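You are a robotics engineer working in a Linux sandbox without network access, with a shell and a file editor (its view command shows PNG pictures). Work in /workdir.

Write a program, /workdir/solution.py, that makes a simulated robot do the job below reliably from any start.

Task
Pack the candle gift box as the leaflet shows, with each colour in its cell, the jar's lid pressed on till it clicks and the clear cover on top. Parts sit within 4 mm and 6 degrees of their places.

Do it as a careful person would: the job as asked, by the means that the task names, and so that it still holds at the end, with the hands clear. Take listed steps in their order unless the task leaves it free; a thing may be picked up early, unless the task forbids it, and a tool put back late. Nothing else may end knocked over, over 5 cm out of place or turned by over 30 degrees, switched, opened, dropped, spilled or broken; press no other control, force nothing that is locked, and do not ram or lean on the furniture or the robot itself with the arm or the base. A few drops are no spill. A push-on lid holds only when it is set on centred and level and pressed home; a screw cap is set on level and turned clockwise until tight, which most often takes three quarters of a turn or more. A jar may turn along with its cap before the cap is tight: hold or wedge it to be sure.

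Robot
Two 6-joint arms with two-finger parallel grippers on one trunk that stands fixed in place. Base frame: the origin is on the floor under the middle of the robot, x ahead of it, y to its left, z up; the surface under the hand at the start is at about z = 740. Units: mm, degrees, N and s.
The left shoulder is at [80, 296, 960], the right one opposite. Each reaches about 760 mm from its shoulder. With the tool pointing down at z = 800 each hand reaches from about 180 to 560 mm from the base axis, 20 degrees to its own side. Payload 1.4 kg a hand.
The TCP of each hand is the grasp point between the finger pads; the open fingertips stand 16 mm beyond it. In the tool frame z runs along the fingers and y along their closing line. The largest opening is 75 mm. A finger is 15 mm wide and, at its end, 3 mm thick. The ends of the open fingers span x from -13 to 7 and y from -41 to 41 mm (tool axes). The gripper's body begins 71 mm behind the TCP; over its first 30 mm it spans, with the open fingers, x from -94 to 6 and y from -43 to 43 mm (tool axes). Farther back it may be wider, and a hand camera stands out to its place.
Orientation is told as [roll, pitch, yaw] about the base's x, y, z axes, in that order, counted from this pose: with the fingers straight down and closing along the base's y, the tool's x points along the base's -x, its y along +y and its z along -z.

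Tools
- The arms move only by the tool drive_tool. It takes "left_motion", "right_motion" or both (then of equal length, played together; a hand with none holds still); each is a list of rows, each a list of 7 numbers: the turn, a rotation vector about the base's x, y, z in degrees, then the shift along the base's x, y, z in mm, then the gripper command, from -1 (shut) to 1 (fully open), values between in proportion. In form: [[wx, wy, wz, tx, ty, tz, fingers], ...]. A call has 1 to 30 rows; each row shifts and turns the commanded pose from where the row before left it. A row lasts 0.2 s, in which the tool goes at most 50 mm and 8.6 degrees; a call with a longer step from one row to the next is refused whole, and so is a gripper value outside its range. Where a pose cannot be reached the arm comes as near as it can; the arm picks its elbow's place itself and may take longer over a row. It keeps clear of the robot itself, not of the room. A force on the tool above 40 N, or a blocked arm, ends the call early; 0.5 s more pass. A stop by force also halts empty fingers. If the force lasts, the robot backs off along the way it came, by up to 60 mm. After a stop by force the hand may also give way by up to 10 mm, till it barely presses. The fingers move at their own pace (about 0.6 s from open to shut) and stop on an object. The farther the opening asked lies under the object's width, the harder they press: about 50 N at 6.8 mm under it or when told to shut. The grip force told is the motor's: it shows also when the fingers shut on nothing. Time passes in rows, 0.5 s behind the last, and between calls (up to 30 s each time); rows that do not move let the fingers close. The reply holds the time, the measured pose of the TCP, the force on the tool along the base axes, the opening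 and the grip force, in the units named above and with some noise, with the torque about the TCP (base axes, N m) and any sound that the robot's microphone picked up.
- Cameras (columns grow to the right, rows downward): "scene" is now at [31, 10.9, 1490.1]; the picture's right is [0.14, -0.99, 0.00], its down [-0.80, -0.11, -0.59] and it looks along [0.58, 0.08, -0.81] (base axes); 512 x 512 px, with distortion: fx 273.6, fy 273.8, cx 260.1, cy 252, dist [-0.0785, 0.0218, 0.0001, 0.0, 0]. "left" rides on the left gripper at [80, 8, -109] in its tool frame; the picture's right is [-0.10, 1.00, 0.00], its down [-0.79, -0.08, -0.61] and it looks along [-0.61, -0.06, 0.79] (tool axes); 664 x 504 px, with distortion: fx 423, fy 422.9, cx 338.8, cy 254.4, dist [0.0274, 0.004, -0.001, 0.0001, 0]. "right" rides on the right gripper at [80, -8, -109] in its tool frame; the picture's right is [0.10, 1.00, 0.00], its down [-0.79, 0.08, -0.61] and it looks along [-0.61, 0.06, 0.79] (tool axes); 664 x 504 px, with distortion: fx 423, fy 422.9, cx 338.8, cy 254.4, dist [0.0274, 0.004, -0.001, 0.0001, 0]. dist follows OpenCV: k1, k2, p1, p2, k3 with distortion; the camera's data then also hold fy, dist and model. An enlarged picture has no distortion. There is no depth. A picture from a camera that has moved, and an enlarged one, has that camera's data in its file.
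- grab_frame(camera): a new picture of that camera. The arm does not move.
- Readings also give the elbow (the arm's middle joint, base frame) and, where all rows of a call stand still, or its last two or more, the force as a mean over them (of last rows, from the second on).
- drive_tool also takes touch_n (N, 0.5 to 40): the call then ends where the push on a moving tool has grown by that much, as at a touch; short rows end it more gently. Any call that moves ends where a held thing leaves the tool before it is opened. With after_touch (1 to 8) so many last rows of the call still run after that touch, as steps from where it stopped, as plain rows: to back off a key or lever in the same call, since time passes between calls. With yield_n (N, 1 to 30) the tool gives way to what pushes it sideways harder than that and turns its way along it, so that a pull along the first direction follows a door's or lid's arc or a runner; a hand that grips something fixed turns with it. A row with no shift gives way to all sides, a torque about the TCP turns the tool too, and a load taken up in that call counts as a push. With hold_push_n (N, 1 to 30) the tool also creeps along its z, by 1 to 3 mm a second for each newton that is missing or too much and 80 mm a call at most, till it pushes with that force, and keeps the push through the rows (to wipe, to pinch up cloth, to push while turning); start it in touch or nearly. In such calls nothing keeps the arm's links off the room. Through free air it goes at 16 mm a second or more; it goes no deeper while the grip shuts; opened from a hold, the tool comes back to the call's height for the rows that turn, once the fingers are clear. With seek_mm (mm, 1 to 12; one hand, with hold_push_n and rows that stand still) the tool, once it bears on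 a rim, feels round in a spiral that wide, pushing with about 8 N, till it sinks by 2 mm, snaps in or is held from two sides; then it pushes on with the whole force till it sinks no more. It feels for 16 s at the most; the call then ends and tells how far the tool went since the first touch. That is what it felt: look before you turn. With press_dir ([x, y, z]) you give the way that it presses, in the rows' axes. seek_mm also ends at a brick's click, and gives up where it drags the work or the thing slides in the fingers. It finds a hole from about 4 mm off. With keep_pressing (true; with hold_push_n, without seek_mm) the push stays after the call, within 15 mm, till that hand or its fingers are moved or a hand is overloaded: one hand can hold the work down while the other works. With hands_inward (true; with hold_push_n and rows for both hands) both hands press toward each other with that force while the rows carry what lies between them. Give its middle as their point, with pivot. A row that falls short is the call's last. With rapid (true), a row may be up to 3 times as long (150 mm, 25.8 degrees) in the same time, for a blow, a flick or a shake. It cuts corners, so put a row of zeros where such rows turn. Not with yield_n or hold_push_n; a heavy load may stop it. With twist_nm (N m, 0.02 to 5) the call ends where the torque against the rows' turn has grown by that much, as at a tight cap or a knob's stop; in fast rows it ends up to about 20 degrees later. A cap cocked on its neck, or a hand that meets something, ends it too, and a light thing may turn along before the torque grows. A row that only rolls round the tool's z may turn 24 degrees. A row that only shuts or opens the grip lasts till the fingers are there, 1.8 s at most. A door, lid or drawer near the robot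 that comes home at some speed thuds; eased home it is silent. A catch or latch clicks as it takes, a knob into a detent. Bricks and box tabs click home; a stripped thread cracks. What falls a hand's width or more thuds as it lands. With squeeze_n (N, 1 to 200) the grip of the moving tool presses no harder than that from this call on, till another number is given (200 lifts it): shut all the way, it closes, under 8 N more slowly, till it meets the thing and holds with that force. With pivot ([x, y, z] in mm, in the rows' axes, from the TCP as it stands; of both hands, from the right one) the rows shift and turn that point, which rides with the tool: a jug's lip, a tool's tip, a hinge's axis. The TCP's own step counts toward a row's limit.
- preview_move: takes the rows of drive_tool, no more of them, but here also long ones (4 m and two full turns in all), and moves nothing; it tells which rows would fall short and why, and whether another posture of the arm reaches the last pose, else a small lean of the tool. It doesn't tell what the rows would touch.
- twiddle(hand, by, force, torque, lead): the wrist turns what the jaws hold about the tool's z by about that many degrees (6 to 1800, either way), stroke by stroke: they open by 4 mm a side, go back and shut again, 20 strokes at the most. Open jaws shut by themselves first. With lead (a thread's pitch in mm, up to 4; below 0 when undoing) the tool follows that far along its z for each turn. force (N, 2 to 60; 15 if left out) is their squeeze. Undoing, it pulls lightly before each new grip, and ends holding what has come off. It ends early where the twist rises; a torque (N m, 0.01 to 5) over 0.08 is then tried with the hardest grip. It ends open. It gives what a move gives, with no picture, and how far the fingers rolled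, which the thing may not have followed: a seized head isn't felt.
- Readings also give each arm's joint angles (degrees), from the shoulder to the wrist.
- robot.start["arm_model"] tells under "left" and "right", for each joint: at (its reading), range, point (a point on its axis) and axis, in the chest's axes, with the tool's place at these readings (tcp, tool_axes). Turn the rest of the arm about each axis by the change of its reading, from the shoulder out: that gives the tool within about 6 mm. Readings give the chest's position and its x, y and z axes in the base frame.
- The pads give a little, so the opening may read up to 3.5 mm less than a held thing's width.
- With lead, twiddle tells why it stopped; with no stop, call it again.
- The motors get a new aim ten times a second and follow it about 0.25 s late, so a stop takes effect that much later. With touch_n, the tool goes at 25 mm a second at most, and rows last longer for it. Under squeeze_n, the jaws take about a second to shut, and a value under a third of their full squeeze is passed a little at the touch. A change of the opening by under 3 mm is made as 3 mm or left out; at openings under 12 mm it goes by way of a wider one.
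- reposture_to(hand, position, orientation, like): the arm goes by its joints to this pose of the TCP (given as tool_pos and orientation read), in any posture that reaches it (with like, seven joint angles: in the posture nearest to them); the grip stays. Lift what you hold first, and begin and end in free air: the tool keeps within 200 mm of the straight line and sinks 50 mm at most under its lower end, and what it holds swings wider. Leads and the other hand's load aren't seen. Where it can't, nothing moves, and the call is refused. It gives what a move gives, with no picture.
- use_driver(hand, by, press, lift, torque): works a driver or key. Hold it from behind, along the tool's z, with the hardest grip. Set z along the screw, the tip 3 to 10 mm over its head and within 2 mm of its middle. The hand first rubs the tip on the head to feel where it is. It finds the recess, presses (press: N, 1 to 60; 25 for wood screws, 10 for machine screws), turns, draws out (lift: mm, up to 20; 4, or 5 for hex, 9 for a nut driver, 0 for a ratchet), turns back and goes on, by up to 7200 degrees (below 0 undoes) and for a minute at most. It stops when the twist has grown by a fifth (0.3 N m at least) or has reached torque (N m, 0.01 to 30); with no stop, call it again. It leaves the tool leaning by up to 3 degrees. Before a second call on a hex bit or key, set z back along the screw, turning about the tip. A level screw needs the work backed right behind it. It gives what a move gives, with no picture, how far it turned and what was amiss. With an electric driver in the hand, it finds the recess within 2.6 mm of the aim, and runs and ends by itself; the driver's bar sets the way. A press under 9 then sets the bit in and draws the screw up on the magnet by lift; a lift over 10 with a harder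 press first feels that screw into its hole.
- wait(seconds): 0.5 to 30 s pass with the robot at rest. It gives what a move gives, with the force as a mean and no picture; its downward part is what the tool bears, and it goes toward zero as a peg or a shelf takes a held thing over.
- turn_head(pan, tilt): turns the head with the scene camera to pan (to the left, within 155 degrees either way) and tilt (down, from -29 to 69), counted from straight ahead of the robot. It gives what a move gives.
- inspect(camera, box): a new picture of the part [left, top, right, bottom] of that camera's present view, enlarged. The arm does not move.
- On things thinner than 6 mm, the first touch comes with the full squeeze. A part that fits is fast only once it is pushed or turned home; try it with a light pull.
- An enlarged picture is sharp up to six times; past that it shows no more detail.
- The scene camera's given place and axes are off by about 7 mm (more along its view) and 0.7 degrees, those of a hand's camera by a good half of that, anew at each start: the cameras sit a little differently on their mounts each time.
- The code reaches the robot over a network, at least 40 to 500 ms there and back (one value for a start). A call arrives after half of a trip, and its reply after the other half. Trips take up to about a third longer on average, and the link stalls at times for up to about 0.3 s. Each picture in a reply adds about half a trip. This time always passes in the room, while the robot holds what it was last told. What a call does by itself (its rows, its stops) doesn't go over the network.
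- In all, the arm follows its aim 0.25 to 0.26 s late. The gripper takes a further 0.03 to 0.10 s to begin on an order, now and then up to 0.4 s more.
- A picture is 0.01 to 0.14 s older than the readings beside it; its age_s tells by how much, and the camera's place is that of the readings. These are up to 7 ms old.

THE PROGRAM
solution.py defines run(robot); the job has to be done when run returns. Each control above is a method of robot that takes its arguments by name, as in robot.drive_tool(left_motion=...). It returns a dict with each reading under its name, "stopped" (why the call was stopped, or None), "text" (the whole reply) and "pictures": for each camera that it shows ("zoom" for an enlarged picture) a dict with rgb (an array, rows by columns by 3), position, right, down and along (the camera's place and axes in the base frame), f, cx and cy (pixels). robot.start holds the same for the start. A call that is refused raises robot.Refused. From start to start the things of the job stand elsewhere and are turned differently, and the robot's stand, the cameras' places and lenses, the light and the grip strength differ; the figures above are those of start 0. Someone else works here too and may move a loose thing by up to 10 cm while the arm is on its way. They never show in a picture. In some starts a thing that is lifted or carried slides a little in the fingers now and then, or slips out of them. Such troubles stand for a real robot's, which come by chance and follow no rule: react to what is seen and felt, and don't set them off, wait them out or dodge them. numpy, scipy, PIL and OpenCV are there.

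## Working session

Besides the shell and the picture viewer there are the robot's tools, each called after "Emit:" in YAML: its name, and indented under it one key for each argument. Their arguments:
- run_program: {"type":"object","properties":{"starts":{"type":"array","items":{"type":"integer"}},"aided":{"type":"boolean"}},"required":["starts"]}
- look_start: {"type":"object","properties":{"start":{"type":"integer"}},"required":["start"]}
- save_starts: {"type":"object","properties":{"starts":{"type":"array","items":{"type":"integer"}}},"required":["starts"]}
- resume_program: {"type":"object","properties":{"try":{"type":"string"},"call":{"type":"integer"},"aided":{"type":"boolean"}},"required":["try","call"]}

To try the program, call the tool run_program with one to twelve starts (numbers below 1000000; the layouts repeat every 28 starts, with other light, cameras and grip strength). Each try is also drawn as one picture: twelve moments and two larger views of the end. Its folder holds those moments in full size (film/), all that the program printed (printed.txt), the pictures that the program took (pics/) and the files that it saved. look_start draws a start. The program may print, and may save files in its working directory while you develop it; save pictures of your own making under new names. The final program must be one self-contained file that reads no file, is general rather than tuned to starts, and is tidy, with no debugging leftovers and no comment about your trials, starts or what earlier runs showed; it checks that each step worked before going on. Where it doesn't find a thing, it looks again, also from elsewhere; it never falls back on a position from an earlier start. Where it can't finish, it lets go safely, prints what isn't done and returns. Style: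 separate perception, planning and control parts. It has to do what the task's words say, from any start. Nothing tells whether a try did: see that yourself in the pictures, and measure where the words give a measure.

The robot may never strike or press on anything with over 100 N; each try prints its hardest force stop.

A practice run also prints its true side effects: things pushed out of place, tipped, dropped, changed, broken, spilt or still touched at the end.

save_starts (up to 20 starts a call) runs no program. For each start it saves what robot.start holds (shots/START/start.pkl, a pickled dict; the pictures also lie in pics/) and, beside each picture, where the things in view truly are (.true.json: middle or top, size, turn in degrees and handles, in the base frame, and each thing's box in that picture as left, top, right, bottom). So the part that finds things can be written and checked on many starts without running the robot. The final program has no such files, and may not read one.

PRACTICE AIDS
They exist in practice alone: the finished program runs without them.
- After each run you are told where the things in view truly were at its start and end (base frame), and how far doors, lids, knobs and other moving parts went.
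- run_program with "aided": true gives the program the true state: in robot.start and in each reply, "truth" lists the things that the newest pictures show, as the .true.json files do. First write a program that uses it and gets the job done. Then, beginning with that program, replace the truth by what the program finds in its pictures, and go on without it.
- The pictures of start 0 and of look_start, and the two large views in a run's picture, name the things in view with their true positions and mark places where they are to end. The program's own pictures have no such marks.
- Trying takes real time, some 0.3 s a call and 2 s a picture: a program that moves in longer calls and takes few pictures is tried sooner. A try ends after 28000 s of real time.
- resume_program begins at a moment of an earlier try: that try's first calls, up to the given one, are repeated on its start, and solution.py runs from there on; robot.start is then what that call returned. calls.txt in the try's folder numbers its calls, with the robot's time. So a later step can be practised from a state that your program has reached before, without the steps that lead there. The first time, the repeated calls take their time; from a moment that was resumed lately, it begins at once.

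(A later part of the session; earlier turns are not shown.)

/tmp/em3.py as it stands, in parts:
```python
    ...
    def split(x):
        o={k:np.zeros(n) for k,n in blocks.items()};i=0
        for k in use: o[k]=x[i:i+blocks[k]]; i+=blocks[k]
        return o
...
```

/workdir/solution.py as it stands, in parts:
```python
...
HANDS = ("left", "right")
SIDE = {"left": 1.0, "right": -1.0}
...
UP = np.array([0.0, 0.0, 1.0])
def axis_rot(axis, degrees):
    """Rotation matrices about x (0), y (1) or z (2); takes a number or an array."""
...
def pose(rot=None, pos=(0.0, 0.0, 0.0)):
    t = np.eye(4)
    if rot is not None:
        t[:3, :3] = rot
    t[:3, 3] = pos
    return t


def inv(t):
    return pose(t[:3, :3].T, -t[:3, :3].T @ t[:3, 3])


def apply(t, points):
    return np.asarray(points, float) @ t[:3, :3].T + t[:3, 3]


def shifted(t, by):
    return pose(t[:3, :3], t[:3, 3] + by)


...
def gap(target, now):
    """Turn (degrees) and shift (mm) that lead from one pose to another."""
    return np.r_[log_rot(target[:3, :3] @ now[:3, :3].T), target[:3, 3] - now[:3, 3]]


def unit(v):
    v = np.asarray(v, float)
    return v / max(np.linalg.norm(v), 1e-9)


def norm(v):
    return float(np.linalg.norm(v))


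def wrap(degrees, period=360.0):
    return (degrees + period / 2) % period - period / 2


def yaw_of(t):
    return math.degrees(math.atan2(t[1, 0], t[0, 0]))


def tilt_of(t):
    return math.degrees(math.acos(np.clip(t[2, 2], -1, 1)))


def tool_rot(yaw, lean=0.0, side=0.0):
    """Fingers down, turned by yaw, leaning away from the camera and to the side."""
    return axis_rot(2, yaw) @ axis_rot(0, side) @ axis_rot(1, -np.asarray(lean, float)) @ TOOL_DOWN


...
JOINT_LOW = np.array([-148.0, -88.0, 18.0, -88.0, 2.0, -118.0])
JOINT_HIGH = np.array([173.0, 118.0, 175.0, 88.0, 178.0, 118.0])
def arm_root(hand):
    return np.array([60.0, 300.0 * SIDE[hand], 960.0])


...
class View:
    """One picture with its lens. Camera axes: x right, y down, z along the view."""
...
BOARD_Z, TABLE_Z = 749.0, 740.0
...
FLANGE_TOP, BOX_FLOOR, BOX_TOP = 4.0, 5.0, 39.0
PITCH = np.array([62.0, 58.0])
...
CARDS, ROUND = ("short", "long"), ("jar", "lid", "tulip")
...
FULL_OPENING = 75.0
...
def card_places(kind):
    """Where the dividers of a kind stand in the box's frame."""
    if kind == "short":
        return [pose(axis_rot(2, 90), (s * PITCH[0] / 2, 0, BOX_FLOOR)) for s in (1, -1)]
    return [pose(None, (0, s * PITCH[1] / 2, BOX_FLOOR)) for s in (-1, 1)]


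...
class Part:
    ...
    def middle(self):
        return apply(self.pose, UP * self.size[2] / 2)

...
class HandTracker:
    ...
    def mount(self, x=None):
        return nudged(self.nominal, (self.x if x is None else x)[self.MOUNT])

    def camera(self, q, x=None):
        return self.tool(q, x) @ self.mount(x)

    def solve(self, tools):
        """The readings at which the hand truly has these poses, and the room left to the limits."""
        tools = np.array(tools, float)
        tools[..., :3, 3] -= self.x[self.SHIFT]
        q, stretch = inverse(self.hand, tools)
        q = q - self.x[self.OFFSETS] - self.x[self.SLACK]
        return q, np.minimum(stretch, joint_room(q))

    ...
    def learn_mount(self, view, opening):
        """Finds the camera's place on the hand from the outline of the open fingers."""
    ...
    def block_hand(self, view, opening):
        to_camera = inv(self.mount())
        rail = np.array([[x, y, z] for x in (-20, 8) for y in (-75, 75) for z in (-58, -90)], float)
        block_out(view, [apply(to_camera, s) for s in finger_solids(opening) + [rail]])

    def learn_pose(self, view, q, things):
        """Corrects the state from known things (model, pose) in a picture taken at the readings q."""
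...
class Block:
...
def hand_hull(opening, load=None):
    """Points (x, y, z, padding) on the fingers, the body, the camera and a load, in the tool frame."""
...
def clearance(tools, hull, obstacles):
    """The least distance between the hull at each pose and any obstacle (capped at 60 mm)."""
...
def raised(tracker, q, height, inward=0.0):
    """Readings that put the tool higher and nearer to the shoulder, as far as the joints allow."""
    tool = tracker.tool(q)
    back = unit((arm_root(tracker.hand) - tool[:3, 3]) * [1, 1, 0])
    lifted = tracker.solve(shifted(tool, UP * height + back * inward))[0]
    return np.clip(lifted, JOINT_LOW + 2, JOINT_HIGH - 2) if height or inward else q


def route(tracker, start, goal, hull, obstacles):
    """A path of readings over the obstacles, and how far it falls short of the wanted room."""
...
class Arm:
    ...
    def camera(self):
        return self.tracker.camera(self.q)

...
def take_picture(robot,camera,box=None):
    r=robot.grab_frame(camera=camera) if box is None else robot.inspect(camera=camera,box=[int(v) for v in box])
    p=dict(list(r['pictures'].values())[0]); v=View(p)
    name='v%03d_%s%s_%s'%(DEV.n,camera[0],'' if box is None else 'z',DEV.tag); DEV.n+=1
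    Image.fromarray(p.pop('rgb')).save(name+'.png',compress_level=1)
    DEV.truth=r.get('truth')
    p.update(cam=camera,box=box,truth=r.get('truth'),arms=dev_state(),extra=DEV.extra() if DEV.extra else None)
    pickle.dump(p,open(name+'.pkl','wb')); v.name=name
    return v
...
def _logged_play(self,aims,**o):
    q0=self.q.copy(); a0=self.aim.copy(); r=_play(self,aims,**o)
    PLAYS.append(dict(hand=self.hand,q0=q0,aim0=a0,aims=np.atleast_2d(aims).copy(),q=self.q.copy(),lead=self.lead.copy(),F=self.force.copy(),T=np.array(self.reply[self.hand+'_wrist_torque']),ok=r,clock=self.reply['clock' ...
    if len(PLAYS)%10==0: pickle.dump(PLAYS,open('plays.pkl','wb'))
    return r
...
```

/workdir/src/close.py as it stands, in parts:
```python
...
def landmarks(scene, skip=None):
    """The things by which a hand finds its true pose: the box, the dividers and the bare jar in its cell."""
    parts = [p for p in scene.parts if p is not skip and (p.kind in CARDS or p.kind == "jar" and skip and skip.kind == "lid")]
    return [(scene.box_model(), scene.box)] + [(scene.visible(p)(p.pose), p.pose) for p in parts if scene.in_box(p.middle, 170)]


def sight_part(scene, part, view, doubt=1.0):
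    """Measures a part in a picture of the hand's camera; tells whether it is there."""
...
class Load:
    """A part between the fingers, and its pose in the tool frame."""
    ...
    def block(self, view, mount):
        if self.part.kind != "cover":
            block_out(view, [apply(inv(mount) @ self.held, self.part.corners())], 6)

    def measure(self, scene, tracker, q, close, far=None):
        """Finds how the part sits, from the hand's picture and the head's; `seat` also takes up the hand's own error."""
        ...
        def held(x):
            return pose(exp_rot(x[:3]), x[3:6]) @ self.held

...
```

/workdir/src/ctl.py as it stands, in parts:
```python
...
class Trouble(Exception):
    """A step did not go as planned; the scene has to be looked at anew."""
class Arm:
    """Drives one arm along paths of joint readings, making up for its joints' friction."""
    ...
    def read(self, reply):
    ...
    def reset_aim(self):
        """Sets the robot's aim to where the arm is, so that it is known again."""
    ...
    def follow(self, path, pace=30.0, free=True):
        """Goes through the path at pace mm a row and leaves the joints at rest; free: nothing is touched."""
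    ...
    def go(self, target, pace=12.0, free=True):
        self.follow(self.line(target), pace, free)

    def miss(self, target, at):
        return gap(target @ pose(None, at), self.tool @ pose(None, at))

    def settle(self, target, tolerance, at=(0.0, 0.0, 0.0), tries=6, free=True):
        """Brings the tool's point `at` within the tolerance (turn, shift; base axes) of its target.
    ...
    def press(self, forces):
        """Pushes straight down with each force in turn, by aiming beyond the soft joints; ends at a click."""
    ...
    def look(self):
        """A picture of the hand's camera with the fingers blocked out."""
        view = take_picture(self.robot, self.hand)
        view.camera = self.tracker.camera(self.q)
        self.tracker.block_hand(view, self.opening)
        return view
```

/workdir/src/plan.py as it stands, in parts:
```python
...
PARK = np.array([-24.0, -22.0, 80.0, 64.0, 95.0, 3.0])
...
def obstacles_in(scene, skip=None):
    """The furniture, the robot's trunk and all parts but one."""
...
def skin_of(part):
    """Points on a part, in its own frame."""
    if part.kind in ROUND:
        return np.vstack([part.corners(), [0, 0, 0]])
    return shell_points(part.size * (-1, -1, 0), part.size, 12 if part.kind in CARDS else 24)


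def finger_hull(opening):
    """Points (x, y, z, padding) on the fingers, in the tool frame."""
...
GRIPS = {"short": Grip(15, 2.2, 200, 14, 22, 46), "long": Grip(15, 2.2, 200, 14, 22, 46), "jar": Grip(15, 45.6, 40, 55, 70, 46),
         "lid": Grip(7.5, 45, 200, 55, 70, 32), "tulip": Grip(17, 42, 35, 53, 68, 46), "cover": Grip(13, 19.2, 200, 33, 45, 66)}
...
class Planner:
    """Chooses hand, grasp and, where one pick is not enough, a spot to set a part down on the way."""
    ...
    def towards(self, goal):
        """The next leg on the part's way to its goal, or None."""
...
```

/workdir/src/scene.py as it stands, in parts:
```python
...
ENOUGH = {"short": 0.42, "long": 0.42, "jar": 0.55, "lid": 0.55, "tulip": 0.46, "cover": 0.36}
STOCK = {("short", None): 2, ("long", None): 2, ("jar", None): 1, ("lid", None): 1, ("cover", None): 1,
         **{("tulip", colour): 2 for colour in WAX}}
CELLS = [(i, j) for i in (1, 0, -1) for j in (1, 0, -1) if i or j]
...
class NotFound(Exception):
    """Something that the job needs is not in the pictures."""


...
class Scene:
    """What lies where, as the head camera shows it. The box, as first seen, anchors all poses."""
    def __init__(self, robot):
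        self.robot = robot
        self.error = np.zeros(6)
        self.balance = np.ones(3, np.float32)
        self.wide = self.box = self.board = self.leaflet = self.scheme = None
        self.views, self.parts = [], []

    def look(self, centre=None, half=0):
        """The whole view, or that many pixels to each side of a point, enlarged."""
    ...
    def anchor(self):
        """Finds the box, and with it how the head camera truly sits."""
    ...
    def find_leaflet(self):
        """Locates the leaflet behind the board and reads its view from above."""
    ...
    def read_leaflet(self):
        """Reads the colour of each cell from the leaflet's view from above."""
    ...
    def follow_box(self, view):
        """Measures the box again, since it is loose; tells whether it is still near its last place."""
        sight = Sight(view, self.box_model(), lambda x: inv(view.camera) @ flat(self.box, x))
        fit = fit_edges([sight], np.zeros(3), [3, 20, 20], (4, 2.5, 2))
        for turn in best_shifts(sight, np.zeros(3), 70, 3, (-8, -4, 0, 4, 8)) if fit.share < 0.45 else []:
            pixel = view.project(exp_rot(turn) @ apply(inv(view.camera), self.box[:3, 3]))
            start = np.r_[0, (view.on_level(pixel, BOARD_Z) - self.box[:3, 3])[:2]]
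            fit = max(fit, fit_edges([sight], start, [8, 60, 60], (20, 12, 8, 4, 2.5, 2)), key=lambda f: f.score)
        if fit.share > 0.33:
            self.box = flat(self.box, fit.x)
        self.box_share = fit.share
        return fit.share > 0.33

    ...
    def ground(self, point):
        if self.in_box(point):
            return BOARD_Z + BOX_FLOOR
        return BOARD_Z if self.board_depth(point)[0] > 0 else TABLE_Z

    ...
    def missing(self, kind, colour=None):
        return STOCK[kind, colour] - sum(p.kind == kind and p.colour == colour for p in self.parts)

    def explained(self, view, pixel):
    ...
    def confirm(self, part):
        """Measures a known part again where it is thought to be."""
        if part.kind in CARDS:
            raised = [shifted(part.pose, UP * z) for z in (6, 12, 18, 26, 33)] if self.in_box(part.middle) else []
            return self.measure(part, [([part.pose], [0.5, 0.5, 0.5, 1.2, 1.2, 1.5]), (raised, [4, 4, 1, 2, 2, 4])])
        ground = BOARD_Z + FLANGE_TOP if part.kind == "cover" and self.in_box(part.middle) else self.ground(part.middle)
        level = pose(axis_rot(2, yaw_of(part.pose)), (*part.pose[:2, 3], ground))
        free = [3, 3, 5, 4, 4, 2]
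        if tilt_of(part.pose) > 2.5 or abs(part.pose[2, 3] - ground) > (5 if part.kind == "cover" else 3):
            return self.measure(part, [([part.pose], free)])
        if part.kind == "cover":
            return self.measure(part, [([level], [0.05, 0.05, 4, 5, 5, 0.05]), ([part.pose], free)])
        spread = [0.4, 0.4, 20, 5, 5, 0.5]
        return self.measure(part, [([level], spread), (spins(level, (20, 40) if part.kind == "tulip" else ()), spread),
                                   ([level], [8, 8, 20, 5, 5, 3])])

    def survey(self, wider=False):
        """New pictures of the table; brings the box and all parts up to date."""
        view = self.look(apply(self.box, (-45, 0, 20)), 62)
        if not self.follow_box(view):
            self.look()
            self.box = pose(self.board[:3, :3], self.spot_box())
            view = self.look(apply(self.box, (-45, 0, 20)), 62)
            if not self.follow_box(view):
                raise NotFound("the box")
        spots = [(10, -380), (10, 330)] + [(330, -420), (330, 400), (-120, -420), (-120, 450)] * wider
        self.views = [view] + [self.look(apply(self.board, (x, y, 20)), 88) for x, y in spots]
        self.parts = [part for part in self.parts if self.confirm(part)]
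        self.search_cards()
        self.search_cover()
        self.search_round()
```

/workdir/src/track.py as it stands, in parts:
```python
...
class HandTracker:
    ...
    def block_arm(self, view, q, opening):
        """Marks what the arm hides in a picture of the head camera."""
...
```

```bash
cd /workdir; cat > src/work.py <<'E'
from ctl import *

# ---------------------------------------------------------------- control: picking and placing

# The height at which a part is lined up over its place, and how closely (degrees and mm, about and along x, y, z).
LINE_UP = {"short": (39, (0.5, 0.5, 0.3, 0.45, 0.45, 1.5)), "long": (39, (0.5, 0.5, 0.3, 0.45, 0.45, 1.5)),
           "jar": (8, (1.5, 1.5, 9, 0.7, 0.7, 3)), "lid": (11, (1.0, 1.0, 9, 0.5, 0.5, 2)),
           "tulip": (8, (1.8, 1.8, 3, 0.8, 0.8, 3)), "cover": (42, (1.2, 1.2, 0.5, 0.7, 0.7, 3))}
ROUGHLY = (2.5, 2.5, 2.5, 1.8, 1.8, 4)


class Worker(Arm):
    """An arm that fetches parts and sets them down, checking each stage."""

    def __init__(self, robot, hand, scene):
        super().__init__(robot, hand)
        self.scene = scene

    def travel(self, q, obstacles=None):
        skin = apply(self.load.held, skin_of(self.load.part)) if self.load else ()
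        path, lack = route(self.tracker, self.q, q, hand_hull(self.opening, skin), obstacles or obstacles_in(self.scene))
        log("   travel", self.hand, "lack %.1f" % lack, len(path))
        if lack > 24 and obstacles is None:
            raise Trouble("the %s hand has no free way" % self.hand)
        self.follow(path)

    def travel_to(self, tool):
        q, room = self.tracker.solve(tool)
        if room < -6:
            raise Trouble("the %s hand cannot reach its aim" % self.hand)
        self.travel(np.clip(q, JOINT_LOW + 1, JOINT_HIGH - 1))

    def park(self):
        if np.abs(self.q - PARK).max() > 6:
            unknown = [Block(np.eye(4), (0, -900, 700), (1200, 900, 850))]
            self.travel(PARK, obstacles_in(self.scene) if self.scene.leaflet is not None else unknown)

    def rise(self, height):
        """Straight up, as far as the arm reaches."""
        tool = self.tool
        self.follow([raised(self.tracker, self.q, z) for z in np.linspace(0, height, 7)[1:]], 14.0, False)
        log("   rise", gap(self.tool, tool))

    def calibrate(self):
        """Learns where the hand and its camera truly are, from several looks at the box."""
        side, mounted, learnt = SIDE[self.hand], False, 0
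        self.grip(FULL_OPENING, 200)
        for yaw, lean, offset in ((-40, 20, (-110, 80, 150)), (-75, 30, (-60, 110, 130)), (0, 25, (-110, 50, 130)),
                                  (-30, 30, (-140, 110, 160)), (-50, 10, (-80, 80, 170)), (-15, 15, (-120, 30, 160))):
            tool = pose(tool_rot(yaw * side, lean), self.scene.box[:3, 3] + np.multiply(offset, (1, side, 1)))
            while self.tracker.solve(tool)[1] < 8 and norm((arm_root(self.hand) - tool[:3, 3])[:2]) > 350:
                tool = shifted(tool, 15 * unit((arm_root(self.hand) - tool[:3, 3]) * (1, 1, 0)))
            self.travel_to(tool)
            view = take_picture(self.robot, self.hand)
            mounted = mounted or self.tracker.learn_mount(view, self.opening)
            self.tracker.block_hand(view, self.opening)
            learnt += self.tracker.learn_pose(view, self.q, landmarks(self.scene))
            log("   mounted", mounted, self.tracker.x[:15])
            if mounted and learnt >= 3:
                return
        raise Trouble("the %s hand cannot make out where it is" % self.hand)

    def sight(self, part, doubt=1.0):
        view = self.look()
        if self.scene.in_box(part.middle, 170 if part.kind in CARDS else 10):
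            self.tracker.learn_pose(view, self.q, landmarks(self.scene))
        return sight_part(self.scene, part, view, doubt)

    def approach(self, leg):
        """Hovers over the part and measures it; tells whether it lies much as the plan took it."""
        part, grip = leg.part, GRIPS[leg.part.kind]
        others = obstacles_in(self.scene, part)
        self.grip(max(np.linspace(grip.approach, grip.release, 5),
                      key=lambda wide: min(clearance(leg.pick, finger_hull(wide), others)[0], (wide - grip.width) / 2)), 200)
        self.travel_to(shifted(leg.pick, UP * grip.hover))
        before = part.pose
        if not self.sight(part):
            raise Trouble("the %s is not where it was" % part.name)
        return norm((part.pose - before)[:3, 3]) < 9 and norm((part.pose - before)[:3, 2]) < 0.06

    def pick(self, part, grasp):
        grip = GRIPS[part.kind]
        closely = (0.8, 0.8, 0.6, 1, 0.8, 1.5) if part.kind in CARDS else (2, 2, 2.5, 1.2, 1.2, 1.3)
        above = shifted(part.pose @ grasp, UP * (grip.depth + 8 if tilt_of(part.pose) < 10 else grip.hover - 6))
        self.go(above)
        self.settle(above, ROUGHLY)
        self.go(part.pose @ grasp, 8.0)
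        self.sight(part, 0.5)
        self.settle(part.pose @ grasp, closely)
        log("   at grip", gap(part.pose @ grasp, self.tool))
        self.grip(0, grip.squeeze, 7)
        log("   gripped", self.opening, gap(part.pose @ grasp, self.tool))
        self.load = Load(part, inv(self.tool) @ part.pose)
        self.scene.lift(part)
        if not self.holds():
            self.let_go(part.pose)
            raise Trouble("the %s was not caught" % part.name)
        self.rise(grip.hover + 4)
        self.check_hold()

    def holds(self):
        width = GRIPS[self.load.part.kind].width
        return abs(self.opening - width) < min(7.0, 0.6 * width)

    def check_hold(self):
        if self.load and not self.holds():
            name, self.load, self.scene.lifted = self.load.part.name, None, None
            raise Trouble("the %s slipped out" % name)

    def let_go(self, place):
        part = self.load.part
        self.grip(GRIPS[part.kind].release, 200, 3)
        self.load = None
        self.scene.set_down(part, place)
        self.rise(GRIPS[part.kind].depth + (22 if tilt_of(place) < 10 else 36))

    def measure_load(self, in_box):
        """Measures how the part sits in the fingers and, over the box, where the hand is."""
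        self.check_hold()
        part, close, far = self.load.part, self.look(), None
        if in_box:
            bare = close.blocked
            self.load.block(close, self.tracker.mount())
            if not self.tracker.learn_pose(close, self.q, landmarks(self.scene, part)):
                raise Trouble("the box is not where it was")
            close.blocked = bare
            if part.kind not in ("tulip", "jar"):
                far = self.scene.look(apply(self.tool @ self.load.held, UP * 10), 56 if part.kind == "cover" else 44)
                self.tracker.block_arm(far, self.q, self.opening)
        if not self.load.measure(self.scene, self.tracker, self.q, close, far):
            raise Trouble("the %s cannot be made out in the hand" % part.name)

    def tool_for(self, place, height):
        return shifted(place, UP * height) @ inv(self.load.seat)

    def line_up(self, place, height, tolerance):
        """Brings the part to that height over its place; tells how far it had been off, in tolerances."""
        at = self.load.seat[:3, 3]
        off = np.abs(self.miss(self.tool_for(place, height), at) / tolerance).max()
        done = self.settle(self.tool_for(place, height), tolerance, at, 8)
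        log("   line up", height, "off %.1f" % off, done, self.miss(self.tool_for(place, height), at))
        return off

    def lower(self, place, *heights):
        for height in heights:
            self.go(self.tool_for(place, height), 5.0, False)
            log("   lower", height, self.miss(self.tool_for(place, height), self.load.seat[:3, 3]), self.force)

    def bring_over(self, place, height, tolerance):
        self.go(self.tool_for(place, height), 8.0)
        self.line_up(place, height, ROUGHLY)
        for _ in range(3):
            self.measure_load(True)
            if self.line_up(place, height, tolerance) < 5:
                break

    def place(self, place):
        part = self.load.part
        in_box = self.scene.in_box(place[:3, 3])
        hover, (height, tolerance) = GRIPS[part.kind].hover, LINE_UP[part.kind]
        self.travel_to(self.tool_for(place, hover))
        self.measure_load(in_box)
        self.line_up(place, hover, ROUGHLY)
        if not in_box:
            self.go(self.tool_for(place, 9), 8.0)
            self.line_up(place, 9, (1.5, 1.5, 4, 3, 3, 3))
            self.lower(place, -3)
        elif part.kind in CARDS:
            self.slot_in(place, height, tolerance)
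        else:
            self.bring_over(place, height, tolerance)
            self.lower(place, *{"lid": (2,), "cover": (28, 12, -1)}.get(part.kind, (-1,)))
            if part.kind == "lid":
                self.scene.clicked = self.press((8, 15, 22, 28, 33))
        self.let_go(place)

    def slot_in(self, place, height, tolerance):
        """Lowers a divider into the box; where an end catches on the wall, tries again a little aside."""
        aim = place
        for _ in range(4):
            self.bring_over(aim, height, tolerance)
            self.lower(aim, 32, 24)
            self.measure_load(True)
            ends = apply(inv(place) @ self.tool @ self.load.seat, np.outer((1, -1), self.load.part.size * (1, 0, 0)))
            log("   ends", ends.ravel())
            if ends[:, 2].max() < 29:
                self.lower(place, 12, -1.5)
                return
            aim = aim @ pose(None, (np.clip(0.15 * (ends[1, 2] - ends[0, 2]), -0.8, 0.8), 0, 0))
            self.rise(height + 3 - ends[:, 2].min())
        raise Trouble("the %s does not go in" % self.load.part.name)
E
cat > src/job.py <<'E'
from work import *

# ---------------------------------------------------------------- planning: the leaflet's steps

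Place = namedtuple("Place", "kind colour pose")
LID_SEAT = 42.0


def leaflet_steps(scene):
    """The places of all parts, step by step; in each step the far ones come first."""
    box = scene.box
    jar = next((p.pose for p in scene.parts if p.kind == "jar"), box)
    across = axis_rot(2, 90)
    return ([[Place(kind, None, box @ at) for at in card_places(kind)] for kind in CARDS]
            + [[Place("jar", None, box @ pose(None, UP * BOX_FLOOR))],
               [Place("lid", None, pose(box[:3, :3], [*jar[:2, 3], BOARD_Z + BOX_FLOOR + LID_SEAT]))],
               [Place("tulip", scene.scheme[cell], box @ pose(across, [*(PITCH * cell), BOX_FLOOR])) for cell in CELLS],
               [Place("cover", None, box @ pose(across, UP * FLANGE_TOP))]])


def distance_to(part, place):
    """How far a part is from a place of its kind, along the table."""
    same = (part.kind, part.colour) == (place.kind, place.colour)
    return norm(part.middle[:2] - place.pose[:2, 3]) if same else math.inf


def seated(part, place):
    if distance_to(part, place) > 2.8:
        return False
    turned = 0 if part.kind in ROUND else abs(wrap(yaw_of(part.pose) - yaw_of(place.pose), 180))
    return abs(part.pose[2, 3] - place.pose[2, 3]) < 2.6 and tilt_of(part.pose) < 4 and turned < 3


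def open_places(scene):
    """The places of the first unfinished step that are not yet filled, and those of that step that are."""
    for step in leaflet_steps(scene)[-1 if scene.covered else 0:]:
        unfilled = [place for place in step if not any(seated(part, place) for part in scene.parts)]
        if unfilled:
            return unfilled, step
    return [], []


def next_leg(scene, trackers):
    """The best leg towards an open place, with that place; parts that sit badly in their places come first."""
    unfilled, step = open_places(scene)
    loose = [part for part in scene.parts if not any(seated(part, place) for place in step)]
    for place in sorted(unfilled, key=lambda place: all(distance_to(part, place) > 20 for part in loose)):
        there = [part for part in loose if distance_to(part, place) <= 20]
        in_the_way = [part for part in loose if part.kind == place.kind and norm(part.middle[:2] - place.pose[:2, 3]) < 44]
        if in_the_way and not there and place.kind in ROUND:
            there = [part for part in in_the_way if distance_to(part, place) < math.inf]
            if not there:
                continue
        parts = there or [part for part in loose if distance_to(part, place) < math.inf]
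        for group in ([p for p in parts if tilt_of(p.pose) < 45], [p for p in parts if tilt_of(p.pose) >= 45]):
            legs = [leg for leg in (Planner(scene, trackers, part).towards(place.pose) for part in group) if leg]
            if legs:
                return min(legs, key=lambda leg: leg.cost), place
    return None, None


# ---------------------------------------------------------------- the job


class Job:
    def __init__(self, robot):
        self.robot, self.scene = robot, Scene(robot)
        self.arms = {hand: Worker(robot, hand, self.scene) for hand in HANDS}
        self.trackers = {hand: arm.tracker for hand, arm in self.arms.items()}
        DEV.arms, DEV.scene = self.arms, self.scene  # DEV

    def look_round(self, wider=False):
        for arm in self.arms.values():
            arm.park()
        DEV.tag = "survey"  # DEV
        self.scene.survey(wider)
        DEV.report()  # DEV

    def prepare(self):
        for arm in self.arms.values():
            arm.reset_aim()
            arm.park()
        self.robot.turn_head(pan=0, tilt=55)
        self.scene.anchor()
        self.scene.find_leaflet()
        self.scene.read_leaflet()
        self.look_round()
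        for arm in self.arms.values():
            DEV.tag = "cal"  # DEV
            arm.calibrate()
            arm.park()

    def carry(self, leg, place):
        arm, part = self.arms[leg.hand], leg.part
        for _ in range(3):
            log("LEG %.0f" % arm.reply["clock"], part.name, leg.hand, "cost %.0f" % leg.cost, part.middle, "->", leg.drop[:3, 3], leg.pick[:3, 2])
            DEV.tag = part.kind + "_pick"  # DEV
            grasp = inv(part.pose) @ leg.pick
            if arm.approach(leg):
                break
            leg = Planner(self.scene, {leg.hand: arm.tracker}, part).towards(place.pose)
            if leg is None:
                raise Trouble("there is no grasp on the %s" % part.name)
        else:
            raise Trouble("the %s cannot be measured" % part.name)
        arm.pick(part, grasp)
        DEV.tag = part.kind + "_place"  # DEV
        arm.place(leg.drop)

    def work(self):
        self.prepare()
        troubles = 0
        for _ in range(40):
            if not open_places(self.scene)[0]:
                return
            leg, place = next_leg(self.scene, self.trackers)
            if leg is None:
                self.look_round(True)
                leg, place = next_leg(self.scene, self.trackers)
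            if leg is None:
                raise Trouble("no leg")
            try:
                self.carry(leg, place)
            except Trouble as trouble:
                log("TROUBLE", trouble)
                troubles += 1
                if troubles > 3 or any(arm.load for arm in self.arms.values()):
                    raise
            self.look_round()


def run(robot):
    job = Job(robot)
    try:
        job.work()
        print("The gift box is packed.")
    except (Trouble, NotFound) as reason:
        print("Not done:", reason)
    finally:  # DEV
        DEV.finish()  # DEV
E
python3 - <<'E'
s=open('/workdir/src/scene.py').read()
s=s.replace('''        self.views, self.parts = [], []
''','''        self.views, self.parts = [], []
        self.lifted, self.clicked = None, False
''')
s=s.replace('''        return STOCK[kind, colour] - sum(p.kind == kind and p.colour == colour for p in self.parts)
''','''        return STOCK[kind, colour] - sum((p.kind, p.colour) == (kind, colour) for p in self.parts + [self.lifted] if p)

    def lift(self, part):
        self.parts.remove(part)
        self.lifted = part

    def set_down(self, part, place):
        part.pose, self.lifted = place, None
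        self.parts.append(part)

    @property
    def covered(self):
        return any(p.kind == "cover" and self.in_box(p.middle) for p in self.parts)

    def under_lid(self, part):
        return part.kind == "jar" and any(p.kind == "lid" and norm((p.pose - part.pose)[:2, 3]) < 12 for p in self.parts)
''')
s=s.replace('''        self.parts = [part for part in self.parts if self.confirm(part)]
''','''        for part in sorted(self.parts, key=lambda p: p.kind not in ("cover", "lid")):
            hidden = self.under_lid(part) or (self.covered and part.kind != "cover")
            if not hidden and not self.confirm(part):
                self.parts.remove(part)
''')
s=s.replace('''        ground = BOARD_Z + FLANGE_TOP if part.kind == "cover" and self.in_box(part.middle) else self.ground(part.middle)
''','''        ground = BOARD_Z + FLANGE_TOP if part.kind == "cover" and self.in_box(part.middle) else self.ground(part.middle)
''')
s=s.replace("        self.box_share = fit.share\n","        log(\"   box share %.2f\" % fit.share, fit.x)\n")
open('/workdir/src/scene.py','w').write(s)
E
cat > src/devlog.py <<'E'
from work import *
import pickle, copy
from PIL import Image
np.set_printoptions(precision=2,suppress=True,linewidth=200)
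class DEV:
    n=0; tag=''; arms={}; scene=None; truth=None; alltruth={}; last={}
    def report():
        sc=DEV.scene; tr=DEV.alltruth.get('survey')
        log('SURVEY',len(sc.parts),'box',sc.box[:2,3],'%.2f'%yaw_of(sc.box))
        for p in sc.parts:
            loc=inv(sc.box)@p.pose; key=id(p)
            if key not in DEV.last or norm(DEV.last[key]-loc[:3,3])>1 or p.share<ENOUGH[p.kind]+.07:
                log('     ',p.name,loc[:3,3],'tilt %.1f yaw %.1f share %.2f'%(tilt_of(loc),yaw_of(loc),p.share))
            DEV.last[key]=loc[:3,3]
    def finish():
        pickle.dump(PLAYS,open('plays.pkl','wb'))
def dev_state():
    return {h:dict(q=a.q.copy(),x=a.tracker.x.copy(),cov=a.tracker.cov.copy(),opening=a.opening,aim=a.aim.copy(),clock=a.reply['clock'],
                   load=a.load and (a.load.part.kind,a.load.part.colour,a.load.held.copy())) for h,a in DEV.arms.items()}
def scene_state():
    s=DEV.scene
    return s and dict(box=s.box,board=s.board,leaflet=s.leaflet,error=s.error,balance=s.balance,scheme=s.scheme,clicked=s.clicked,parts=[(p.kind,p.colour,p.pose.copy()) for p in s.parts])
def take_picture(robot,camera,box=None):
    r=robot.grab_frame(camera=camera) if box is None else robot.inspect(camera=camera,box=[int(v) for v in box])
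    p=dict(list(r['pictures'].values())[0]); v=View(p)
    name='v%03d_%s%s_%s'%(DEV.n,camera[0],'' if box is None else 'z',DEV.tag); DEV.n+=1
    Image.fromarray(p.pop('rgb')).save(name+'.png',compress_level=1)
    p.update(cam=camera,box=box,truth=r.get('truth'),arms=dev_state(),scene=scene_state())
    pickle.dump(p,open(name+'.pkl','wb')); v.name=name[:4]
    return v
LOG=open('log.txt','w',buffering=1)
def log(*a): print(*a,file=LOG)
PLAYS=[]
_play=Arm.play
def _logged_play(self,aims,**o):
    q0=self.q.copy(); a0=self.aim.copy()
    try: _play(self,aims,**o)
    finally:
        PLAYS.append(dict(hand=self.hand,q0=q0,aim0=a0,aims=np.atleast_2d(aims).copy(),q=self.q.copy(),lead=self.lead.copy(),F=self.force.copy(),clock=self.reply['clock'],tag=DEV.tag,w=self.opening,n=DEV.n))
        ex=[l for l in self.reply['text'].split('\n') if l.strip() and not l.startswith(('left','right','chest','clock','head'))]
        if ex: log('      TEXT',*ex)
Arm.play=_logged_play
E
cat > build.py <<'E'
"""python3 build.py [final] -> solution.py"""
import sys,re
final='final' in sys.argv
mods='kin vis models track scene close plan ctl work'.split()+([] if final else ['devlog'])+['job']
mods+=[a for a in sys.argv[1:] if a!='final']
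out=[]
for m in mods:
    t=open(f'src/{m}.py').read()
    t=re.sub(r'^from \w+ import \*\n','',t,flags=re.M)
    if final: t=re.sub(r'^(\s*?log\(.*|.*# DEV)\n','',t,flags=re.M)
    out.append(t.strip('\n')+'\n')
src='\n\n'.join(out); compile(src,'solution.py','exec')
open('solution.py','w').write(src)
E
python3 build.py; wc -l solution.py; python3 -m pyflakes solution.py 2>/dev/null | head
```

```text
2114 solution.py
```

Emit:
run_program:
  starts: [0,10]
  aided: true

```text
start 0: the program crashed; ended at 25 s after 17 calls; force stops 0; side effects: none; picture: runs/012_start0/film.png
truly, at the start (base frame, mm): short card divider middle [483.0, 245.0, 766.0], turned 0.0 degrees; short card divider middle [483.0, 212.0, 766.0], turned 0.0 degrees; long card divider middle [483.0, 179.0, 766.0], turned 0.0 degrees; long card divider middle [483.0, 146.0, 766.0], turned 0.0 degrees; pink tulip gift candle middle [534.0, -355.0, 776.0], turned 131.0 degrees; pink tulip gift candle middle [327.0, -172.0, 776.0], turned 146.0 degrees; green tulip gift candle middle [342.0, 179.0, 776.0], turned -109.0 degrees; green tulip gift candle middle [369.0, -352.0, 776.0], turned 131.0 degrees; orange tulip gift candle middle [508.0, -228.0, 776.0], turned -141.0 degrees; orange tulip gift candle middle [342.0, -32.0, 776.0], turned 176.0 degrees; blue tulip gift candle middle [311.0, -279.0, 776.0], turned 117.0 degrees; blue tulip gift candle middle [518.0, -135.0, 776.0], turned -90.0 degrees; white jar candle middle [403.0, -194.0, 773.0], turned -4.0 degrees; clear box cover middle [412.0, 436.0, 794.0], turned 82.0 degrees; wooden jar lid middle [438.0, -360.0, 757.0], turned 90.0 degrees; gift box board middle [448.0, 40.0, 751.0], turned -90.0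 degrees
truly, at the end (base frame, mm): short card divider middle [483.0, 245.0, 766.0], turned 0.0 degrees; short card divider middle [483.0, 212.0, 766.0], turned 0.0 degrees; long card divider middle [483.0, 179.0, 766.0], turned 0.0 degrees; long card divider middle [483.0, 146.0, 766.0], turned 0.0 degrees; pink tulip gift candle middle [534.0, -355.0, 776.0], turned 131.0 degrees; pink tulip gift candle middle [327.0, -172.0, 776.0], turned 146.0 degrees; green tulip gift candle middle [342.0, 179.0, 776.0], turned -109.0 degrees; green tulip gift candle middle [369.0, -352.0, 776.0], turned 131.0 degrees; orange tulip gift candle middle [508.0, -228.0, 776.0], turned -141.0 degrees; orange tulip gift candle middle [342.0, -32.0, 776.0], turned 176.0 degrees; blue tulip gift candle middle [311.0, -279.0, 776.0], turned 117.0 degrees; blue tulip gift candle middle [518.0, -135.0, 776.0], turned -90.0 degrees; white jar candle middle [403.0, -194.0, 773.0], turned -4.0 degrees; clear box cover middle [412.0, 436.0, 794.0], turned 82.0 degrees; wooden jar lid middle [438.0, -360.0, 757.0], turned 90.0 degrees; gift box board middle [448.0, 40.0, 751.0], turned -90.0 degrees
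Traceback (most recent call last):
  File "solution.py", line 2109, in run
    job.work()
    ~~~~~~~~^^
  File "solution.py", line 2085, in work
    self.prepare()
    ~~~~~~~~~~~~^^
  File "solution.py", line 2064, in prepare
    arm.calibrate()
    ~~~~~~~~~~~~~^^
  File "solution.py", line 1797, in calibrate
    learnt += self.tracker.learn_pose(view, self.q, landmarks(self.scene))
              ~~~~~~~~~~~~~~~~~~~~~~~^^^^^^^^^^^^^^^^^^^^^^^^^^^^^^^^^^^^^
  File "solution.py", line 778, in learn_pose
    reaches = (20,) * (blur > 15) + (12, 8, 5, 3, 2, 2)
              ~~~~~~^~~~~~~~~~~~~
TypeError: can't multiply sequence by non-int of type 'numpy.bool'

start 10: the program crashed; ended at 25 s after 17 calls; force stops 0; side effects: none; picture: runs/012_start10/film.png
truly, at the start (base frame, mm): short card divider middle [483.0, 245.0, 766.0], turned 0.0 degrees; short card divider middle [483.0, 212.0, 766.0], turned 0.0 degrees; long card divider middle [483.0, 179.0, 766.0], turned 0.0 degrees; long card divider middle [483.0, 146.0, 766.0], turned 0.0 degrees; pink tulip gift candle middle [334.0, -111.0, 776.0], turned -65.0 degrees; pink tulip gift candle middle [370.0, -352.0, 776.0], turned 106.0 degrees; green tulip gift candle middle [278.0, -376.0, 767.0], turned -12.0 degrees; green tulip gift candle middle [594.0, -352.0, 776.0], turned -17.0 degrees; orange tulip gift candle middle [427.0, -271.0, 776.0], turned 56.0 degrees; orange tulip gift candle middle [440.0, -149.0, 776.0], turned 165.0 degrees; blue tulip gift candle middle [331.0, -226.0, 776.0], turned -47.0 degrees; blue tulip gift candle middle [518.0, -135.0, 776.0], turned -90.0 degrees; white jar candle middle [519.0, -202.0, 773.0], turned -39.0 degrees; clear box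 cover middle [419.0, 445.0, 794.0], turned 144.0 degrees; wooden jar lid middle [482.0, -355.0, 757.0], turned 49.0 degrees; shallow pink gift box middle [483.0, 15.0, 768.0], turned -90.0 degrees
truly, at the end (base frame, mm): short card divider middle [483.0, 245.0, 766.0], turned 0.0 degrees; short card divider middle [483.0, 212.0, 766.0], turned 0.0 degrees; long card divider middle [483.0, 179.0, 766.0], turned 0.0 degrees; long card divider middle [483.0, 146.0, 766.0], turned 0.0 degrees; pink tulip gift candle middle [334.0, -111.0, 776.0], turned -65.0 degrees; pink tulip gift candle middle [370.0, -352.0, 776.0], turned 106.0 degrees; green tulip gift candle middle [278.0, -376.0, 767.0], turned -12.0 degrees; green tulip gift candle middle [594.0, -352.0, 776.0], turned -17.0 degrees; orange tulip gift candle middle [427.0, -271.0, 776.0], turned 56.0 degrees; orange tulip gift candle middle [440.0, -149.0, 776.0], turned 165.0 degrees; blue tulip gift candle middle [331.0, -226.0, 776.0], turned -47.0 degrees; blue tulip gift candle middle [518.0, -135.0, 776.0], turned -90.0 degrees; white jar candle middle [519.0, -202.0, 773.0], turned -39.0 degrees; clear box cover middle [419.0, 445.0, 794.0], turned 144.0 degrees; wooden jar lid middle [482.0, -355.0, 757.0], turned 49.0 degrees; gift box board middle [448.0, 40.0, 751.0], turned -90.0 degrees
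Traceback (most recent call last):
  File "solution.py", line 2109, in run
    job.work()
    ~~~~~~~~^^
  File "solution.py", line 2085, in work
    self.prepare()
    ~~~~~~~~~~~~^^
  File "solution.py", line 2064, in prepare
    arm.calibrate()
    ~~~~~~~~~~~~~^^
  File "solution.py", line 1797, in calibrate
    learnt += self.tracker.learn_pose(view, self.q, landmarks(self.scene))
              ~~~~~~~~~~~~~~~~~~~~~~~^^^^^^^^^^^^^^^^^^^^^^^^^^^^^^^^^^^^^
  File "solution.py", line 778, in learn_pose
    reaches = (20,) * (blur > 15) + (12, 8, 5, 3, 2, 2)
              ~~~~~~^~~~~~~~~~~~~
TypeError: can't multiply sequence by non-int of type 'numpy.bool'
```

```bash
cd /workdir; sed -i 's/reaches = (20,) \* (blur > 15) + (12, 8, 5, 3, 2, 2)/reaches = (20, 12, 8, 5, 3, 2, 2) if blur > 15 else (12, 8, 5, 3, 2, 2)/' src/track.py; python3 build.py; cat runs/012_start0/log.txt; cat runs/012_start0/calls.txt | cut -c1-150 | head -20
```

```text
   travel left lack -12.0 20
   travel right lack -12.0 15
   box share 0.75 [-0.01  0.06  0.02]
SURVEY 15 box [477.79  17.84] 0.40
      short divider [  0.32 197.52  -0.07] tilt 0.2 yaw 0.1 share 0.86
      short divider [  0.31 230.51  -0.01] tilt 0.1 yaw 0.1 share 0.86
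      long divider [  0.09 131.24  -0.41] tilt 0.2 yaw 0.1 share 0.85
      long divider [  0.25 164.48  -0.09] tilt 0.2 yaw 0.1 share 0.85
      cover [-70.37 422.04  -0.  ] tilt 0.0 yaw 81.9 share 0.85
      jar [ -79.65 -208.93    0.08] tilt 0.2 yaw -0.5 share 0.84
      orange tulip [  24.85 -242.58    0.02] tilt 0.0 yaw 39.4 share 0.69
      orange tulip [-141.06  -47.1     0.04] tilt 0.1 yaw 55.9 share 0.56
      green tulip [-113.88 -366.45   -0.02] tilt 0.1 yaw 10.7 share 0.60
      green tulip [-140.88  164.05   -0.05] tilt 0.1 yaw 11.0 share 0.65
      blue tulip [  35.03 -149.79    0.  ] tilt 0.1 yaw 29.8 share 0.69
      blue tulip [-172.12 -293.66    0.02] tilt 0.0 yaw -2.6 share 0.72
      pink tulip [  51.04 -369.37    0.01] tilt 0.1 yaw 10.6 share 0.81
      pink tulip [-156.04 -186.84   -0.01] tilt 0.0 yaw 26.1 share 0.73
      lid [ -44.62 -374.7     0.1 ] tilt 0.0 yaw -0.5 share 0.79
   travel left lack -12.0 29
1 0.9 s reposture_to
2 5.0 s drive_tool
3 6.0 s reposture_to
4 9.7 s drive_tool
5 11.0 s turn_head
6 11.2 s grab_frame
7 11.6 s inspect
8 12.2 s inspect
9 12.5 s inspect
10 12.9 s inspect
11 14.6 s inspect
12 15.0 s inspect
13 15.4 s inspect
14 15.8 s inspect
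15 19.7 s drive_tool
16 24.8 s drive_tool
17 25.1 s grab_frame
```

Emit:
run_program:
  starts: [0]
  aided: true

```text
start 0: the program ran to its end; ended at 435 s after 251 calls; force stops 0; side effects: none; picture: runs/013_start0/film.png
truly, at the start (base frame, mm): short card divider middle [483.0, 245.0, 766.0], turned 0.0 degrees; short card divider middle [483.0, 212.0, 766.0], turned 0.0 degrees; long card divider middle [483.0, 179.0, 766.0], turned 0.0 degrees; long card divider middle [483.0, 146.0, 766.0], turned 0.0 degrees; pink tulip gift candle middle [534.0, -355.0, 776.0], turned 131.0 degrees; pink tulip gift candle middle [327.0, -172.0, 776.0], turned 146.0 degrees; green tulip gift candle middle [342.0, 179.0, 776.0], turned -109.0 degrees; green tulip gift candle middle [369.0, -352.0, 776.0], turned 131.0 degrees; orange tulip gift candle middle [508.0, -228.0, 776.0], turned -141.0 degrees; orange tulip gift candle middle [342.0, -32.0, 776.0], turned 176.0 degrees; blue tulip gift candle middle [311.0, -279.0, 776.0], turned 117.0 degrees; blue tulip gift candle middle [518.0, -135.0, 776.0], turned -90.0 degrees; white jar candle middle [403.0, -194.0, 773.0], turned -4.0 degrees; clear box cover middle [412.0, 436.0, 794.0], turned 82.0 degrees; wooden jar lid middle [438.0, -360.0, 757.0], turned 90.0 degrees; gift box board middle [448.0, 40.0, 751.0], turned -90.0 degrees
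truly, at the end (base frame, mm): short card divider middle [498.0, 6.0, 771.0], turned -110.0 degrees; short card divider middle [439.0, 27.0, 771.0], turned -110.0 degrees; long card divider middle [459.0, -11.0, 771.0], turned -20.0 degrees; long card divider middle [478.0, 43.0, 771.0], turned -20.0 degrees; pink tulip gift candle middle [534.0, -355.0, 776.0], turned 131.0 degrees; pink tulip gift candle middle [327.0, -172.0, 776.0], turned 146.0 degrees; green tulip gift candle middle [342.0, 179.0, 776.0], turned -109.0 degrees; green tulip gift candle middle [369.0, -352.0, 776.0], turned 131.0 degrees; orange tulip gift candle middle [508.0, -228.0, 776.0], turned -141.0 degrees; orange tulip gift candle middle [255.0, 35.0, 767.0], turned -119.0 degrees; blue tulip gift candle middle [311.0, -279.0, 776.0], turned 117.0 degrees; blue tulip gift candle middle [518.0, -135.0, 776.0], turned -90.0 degrees; white jar candle middle [403.0, -194.0, 773.0], turned -4.0 degrees; clear box cover middle [412.0, 436.0, 794.0], turned 82.0 degrees; wooden jar lid middle [438.0, -360.0, 757.0], turned 90.0 degrees
Not done: the box
```

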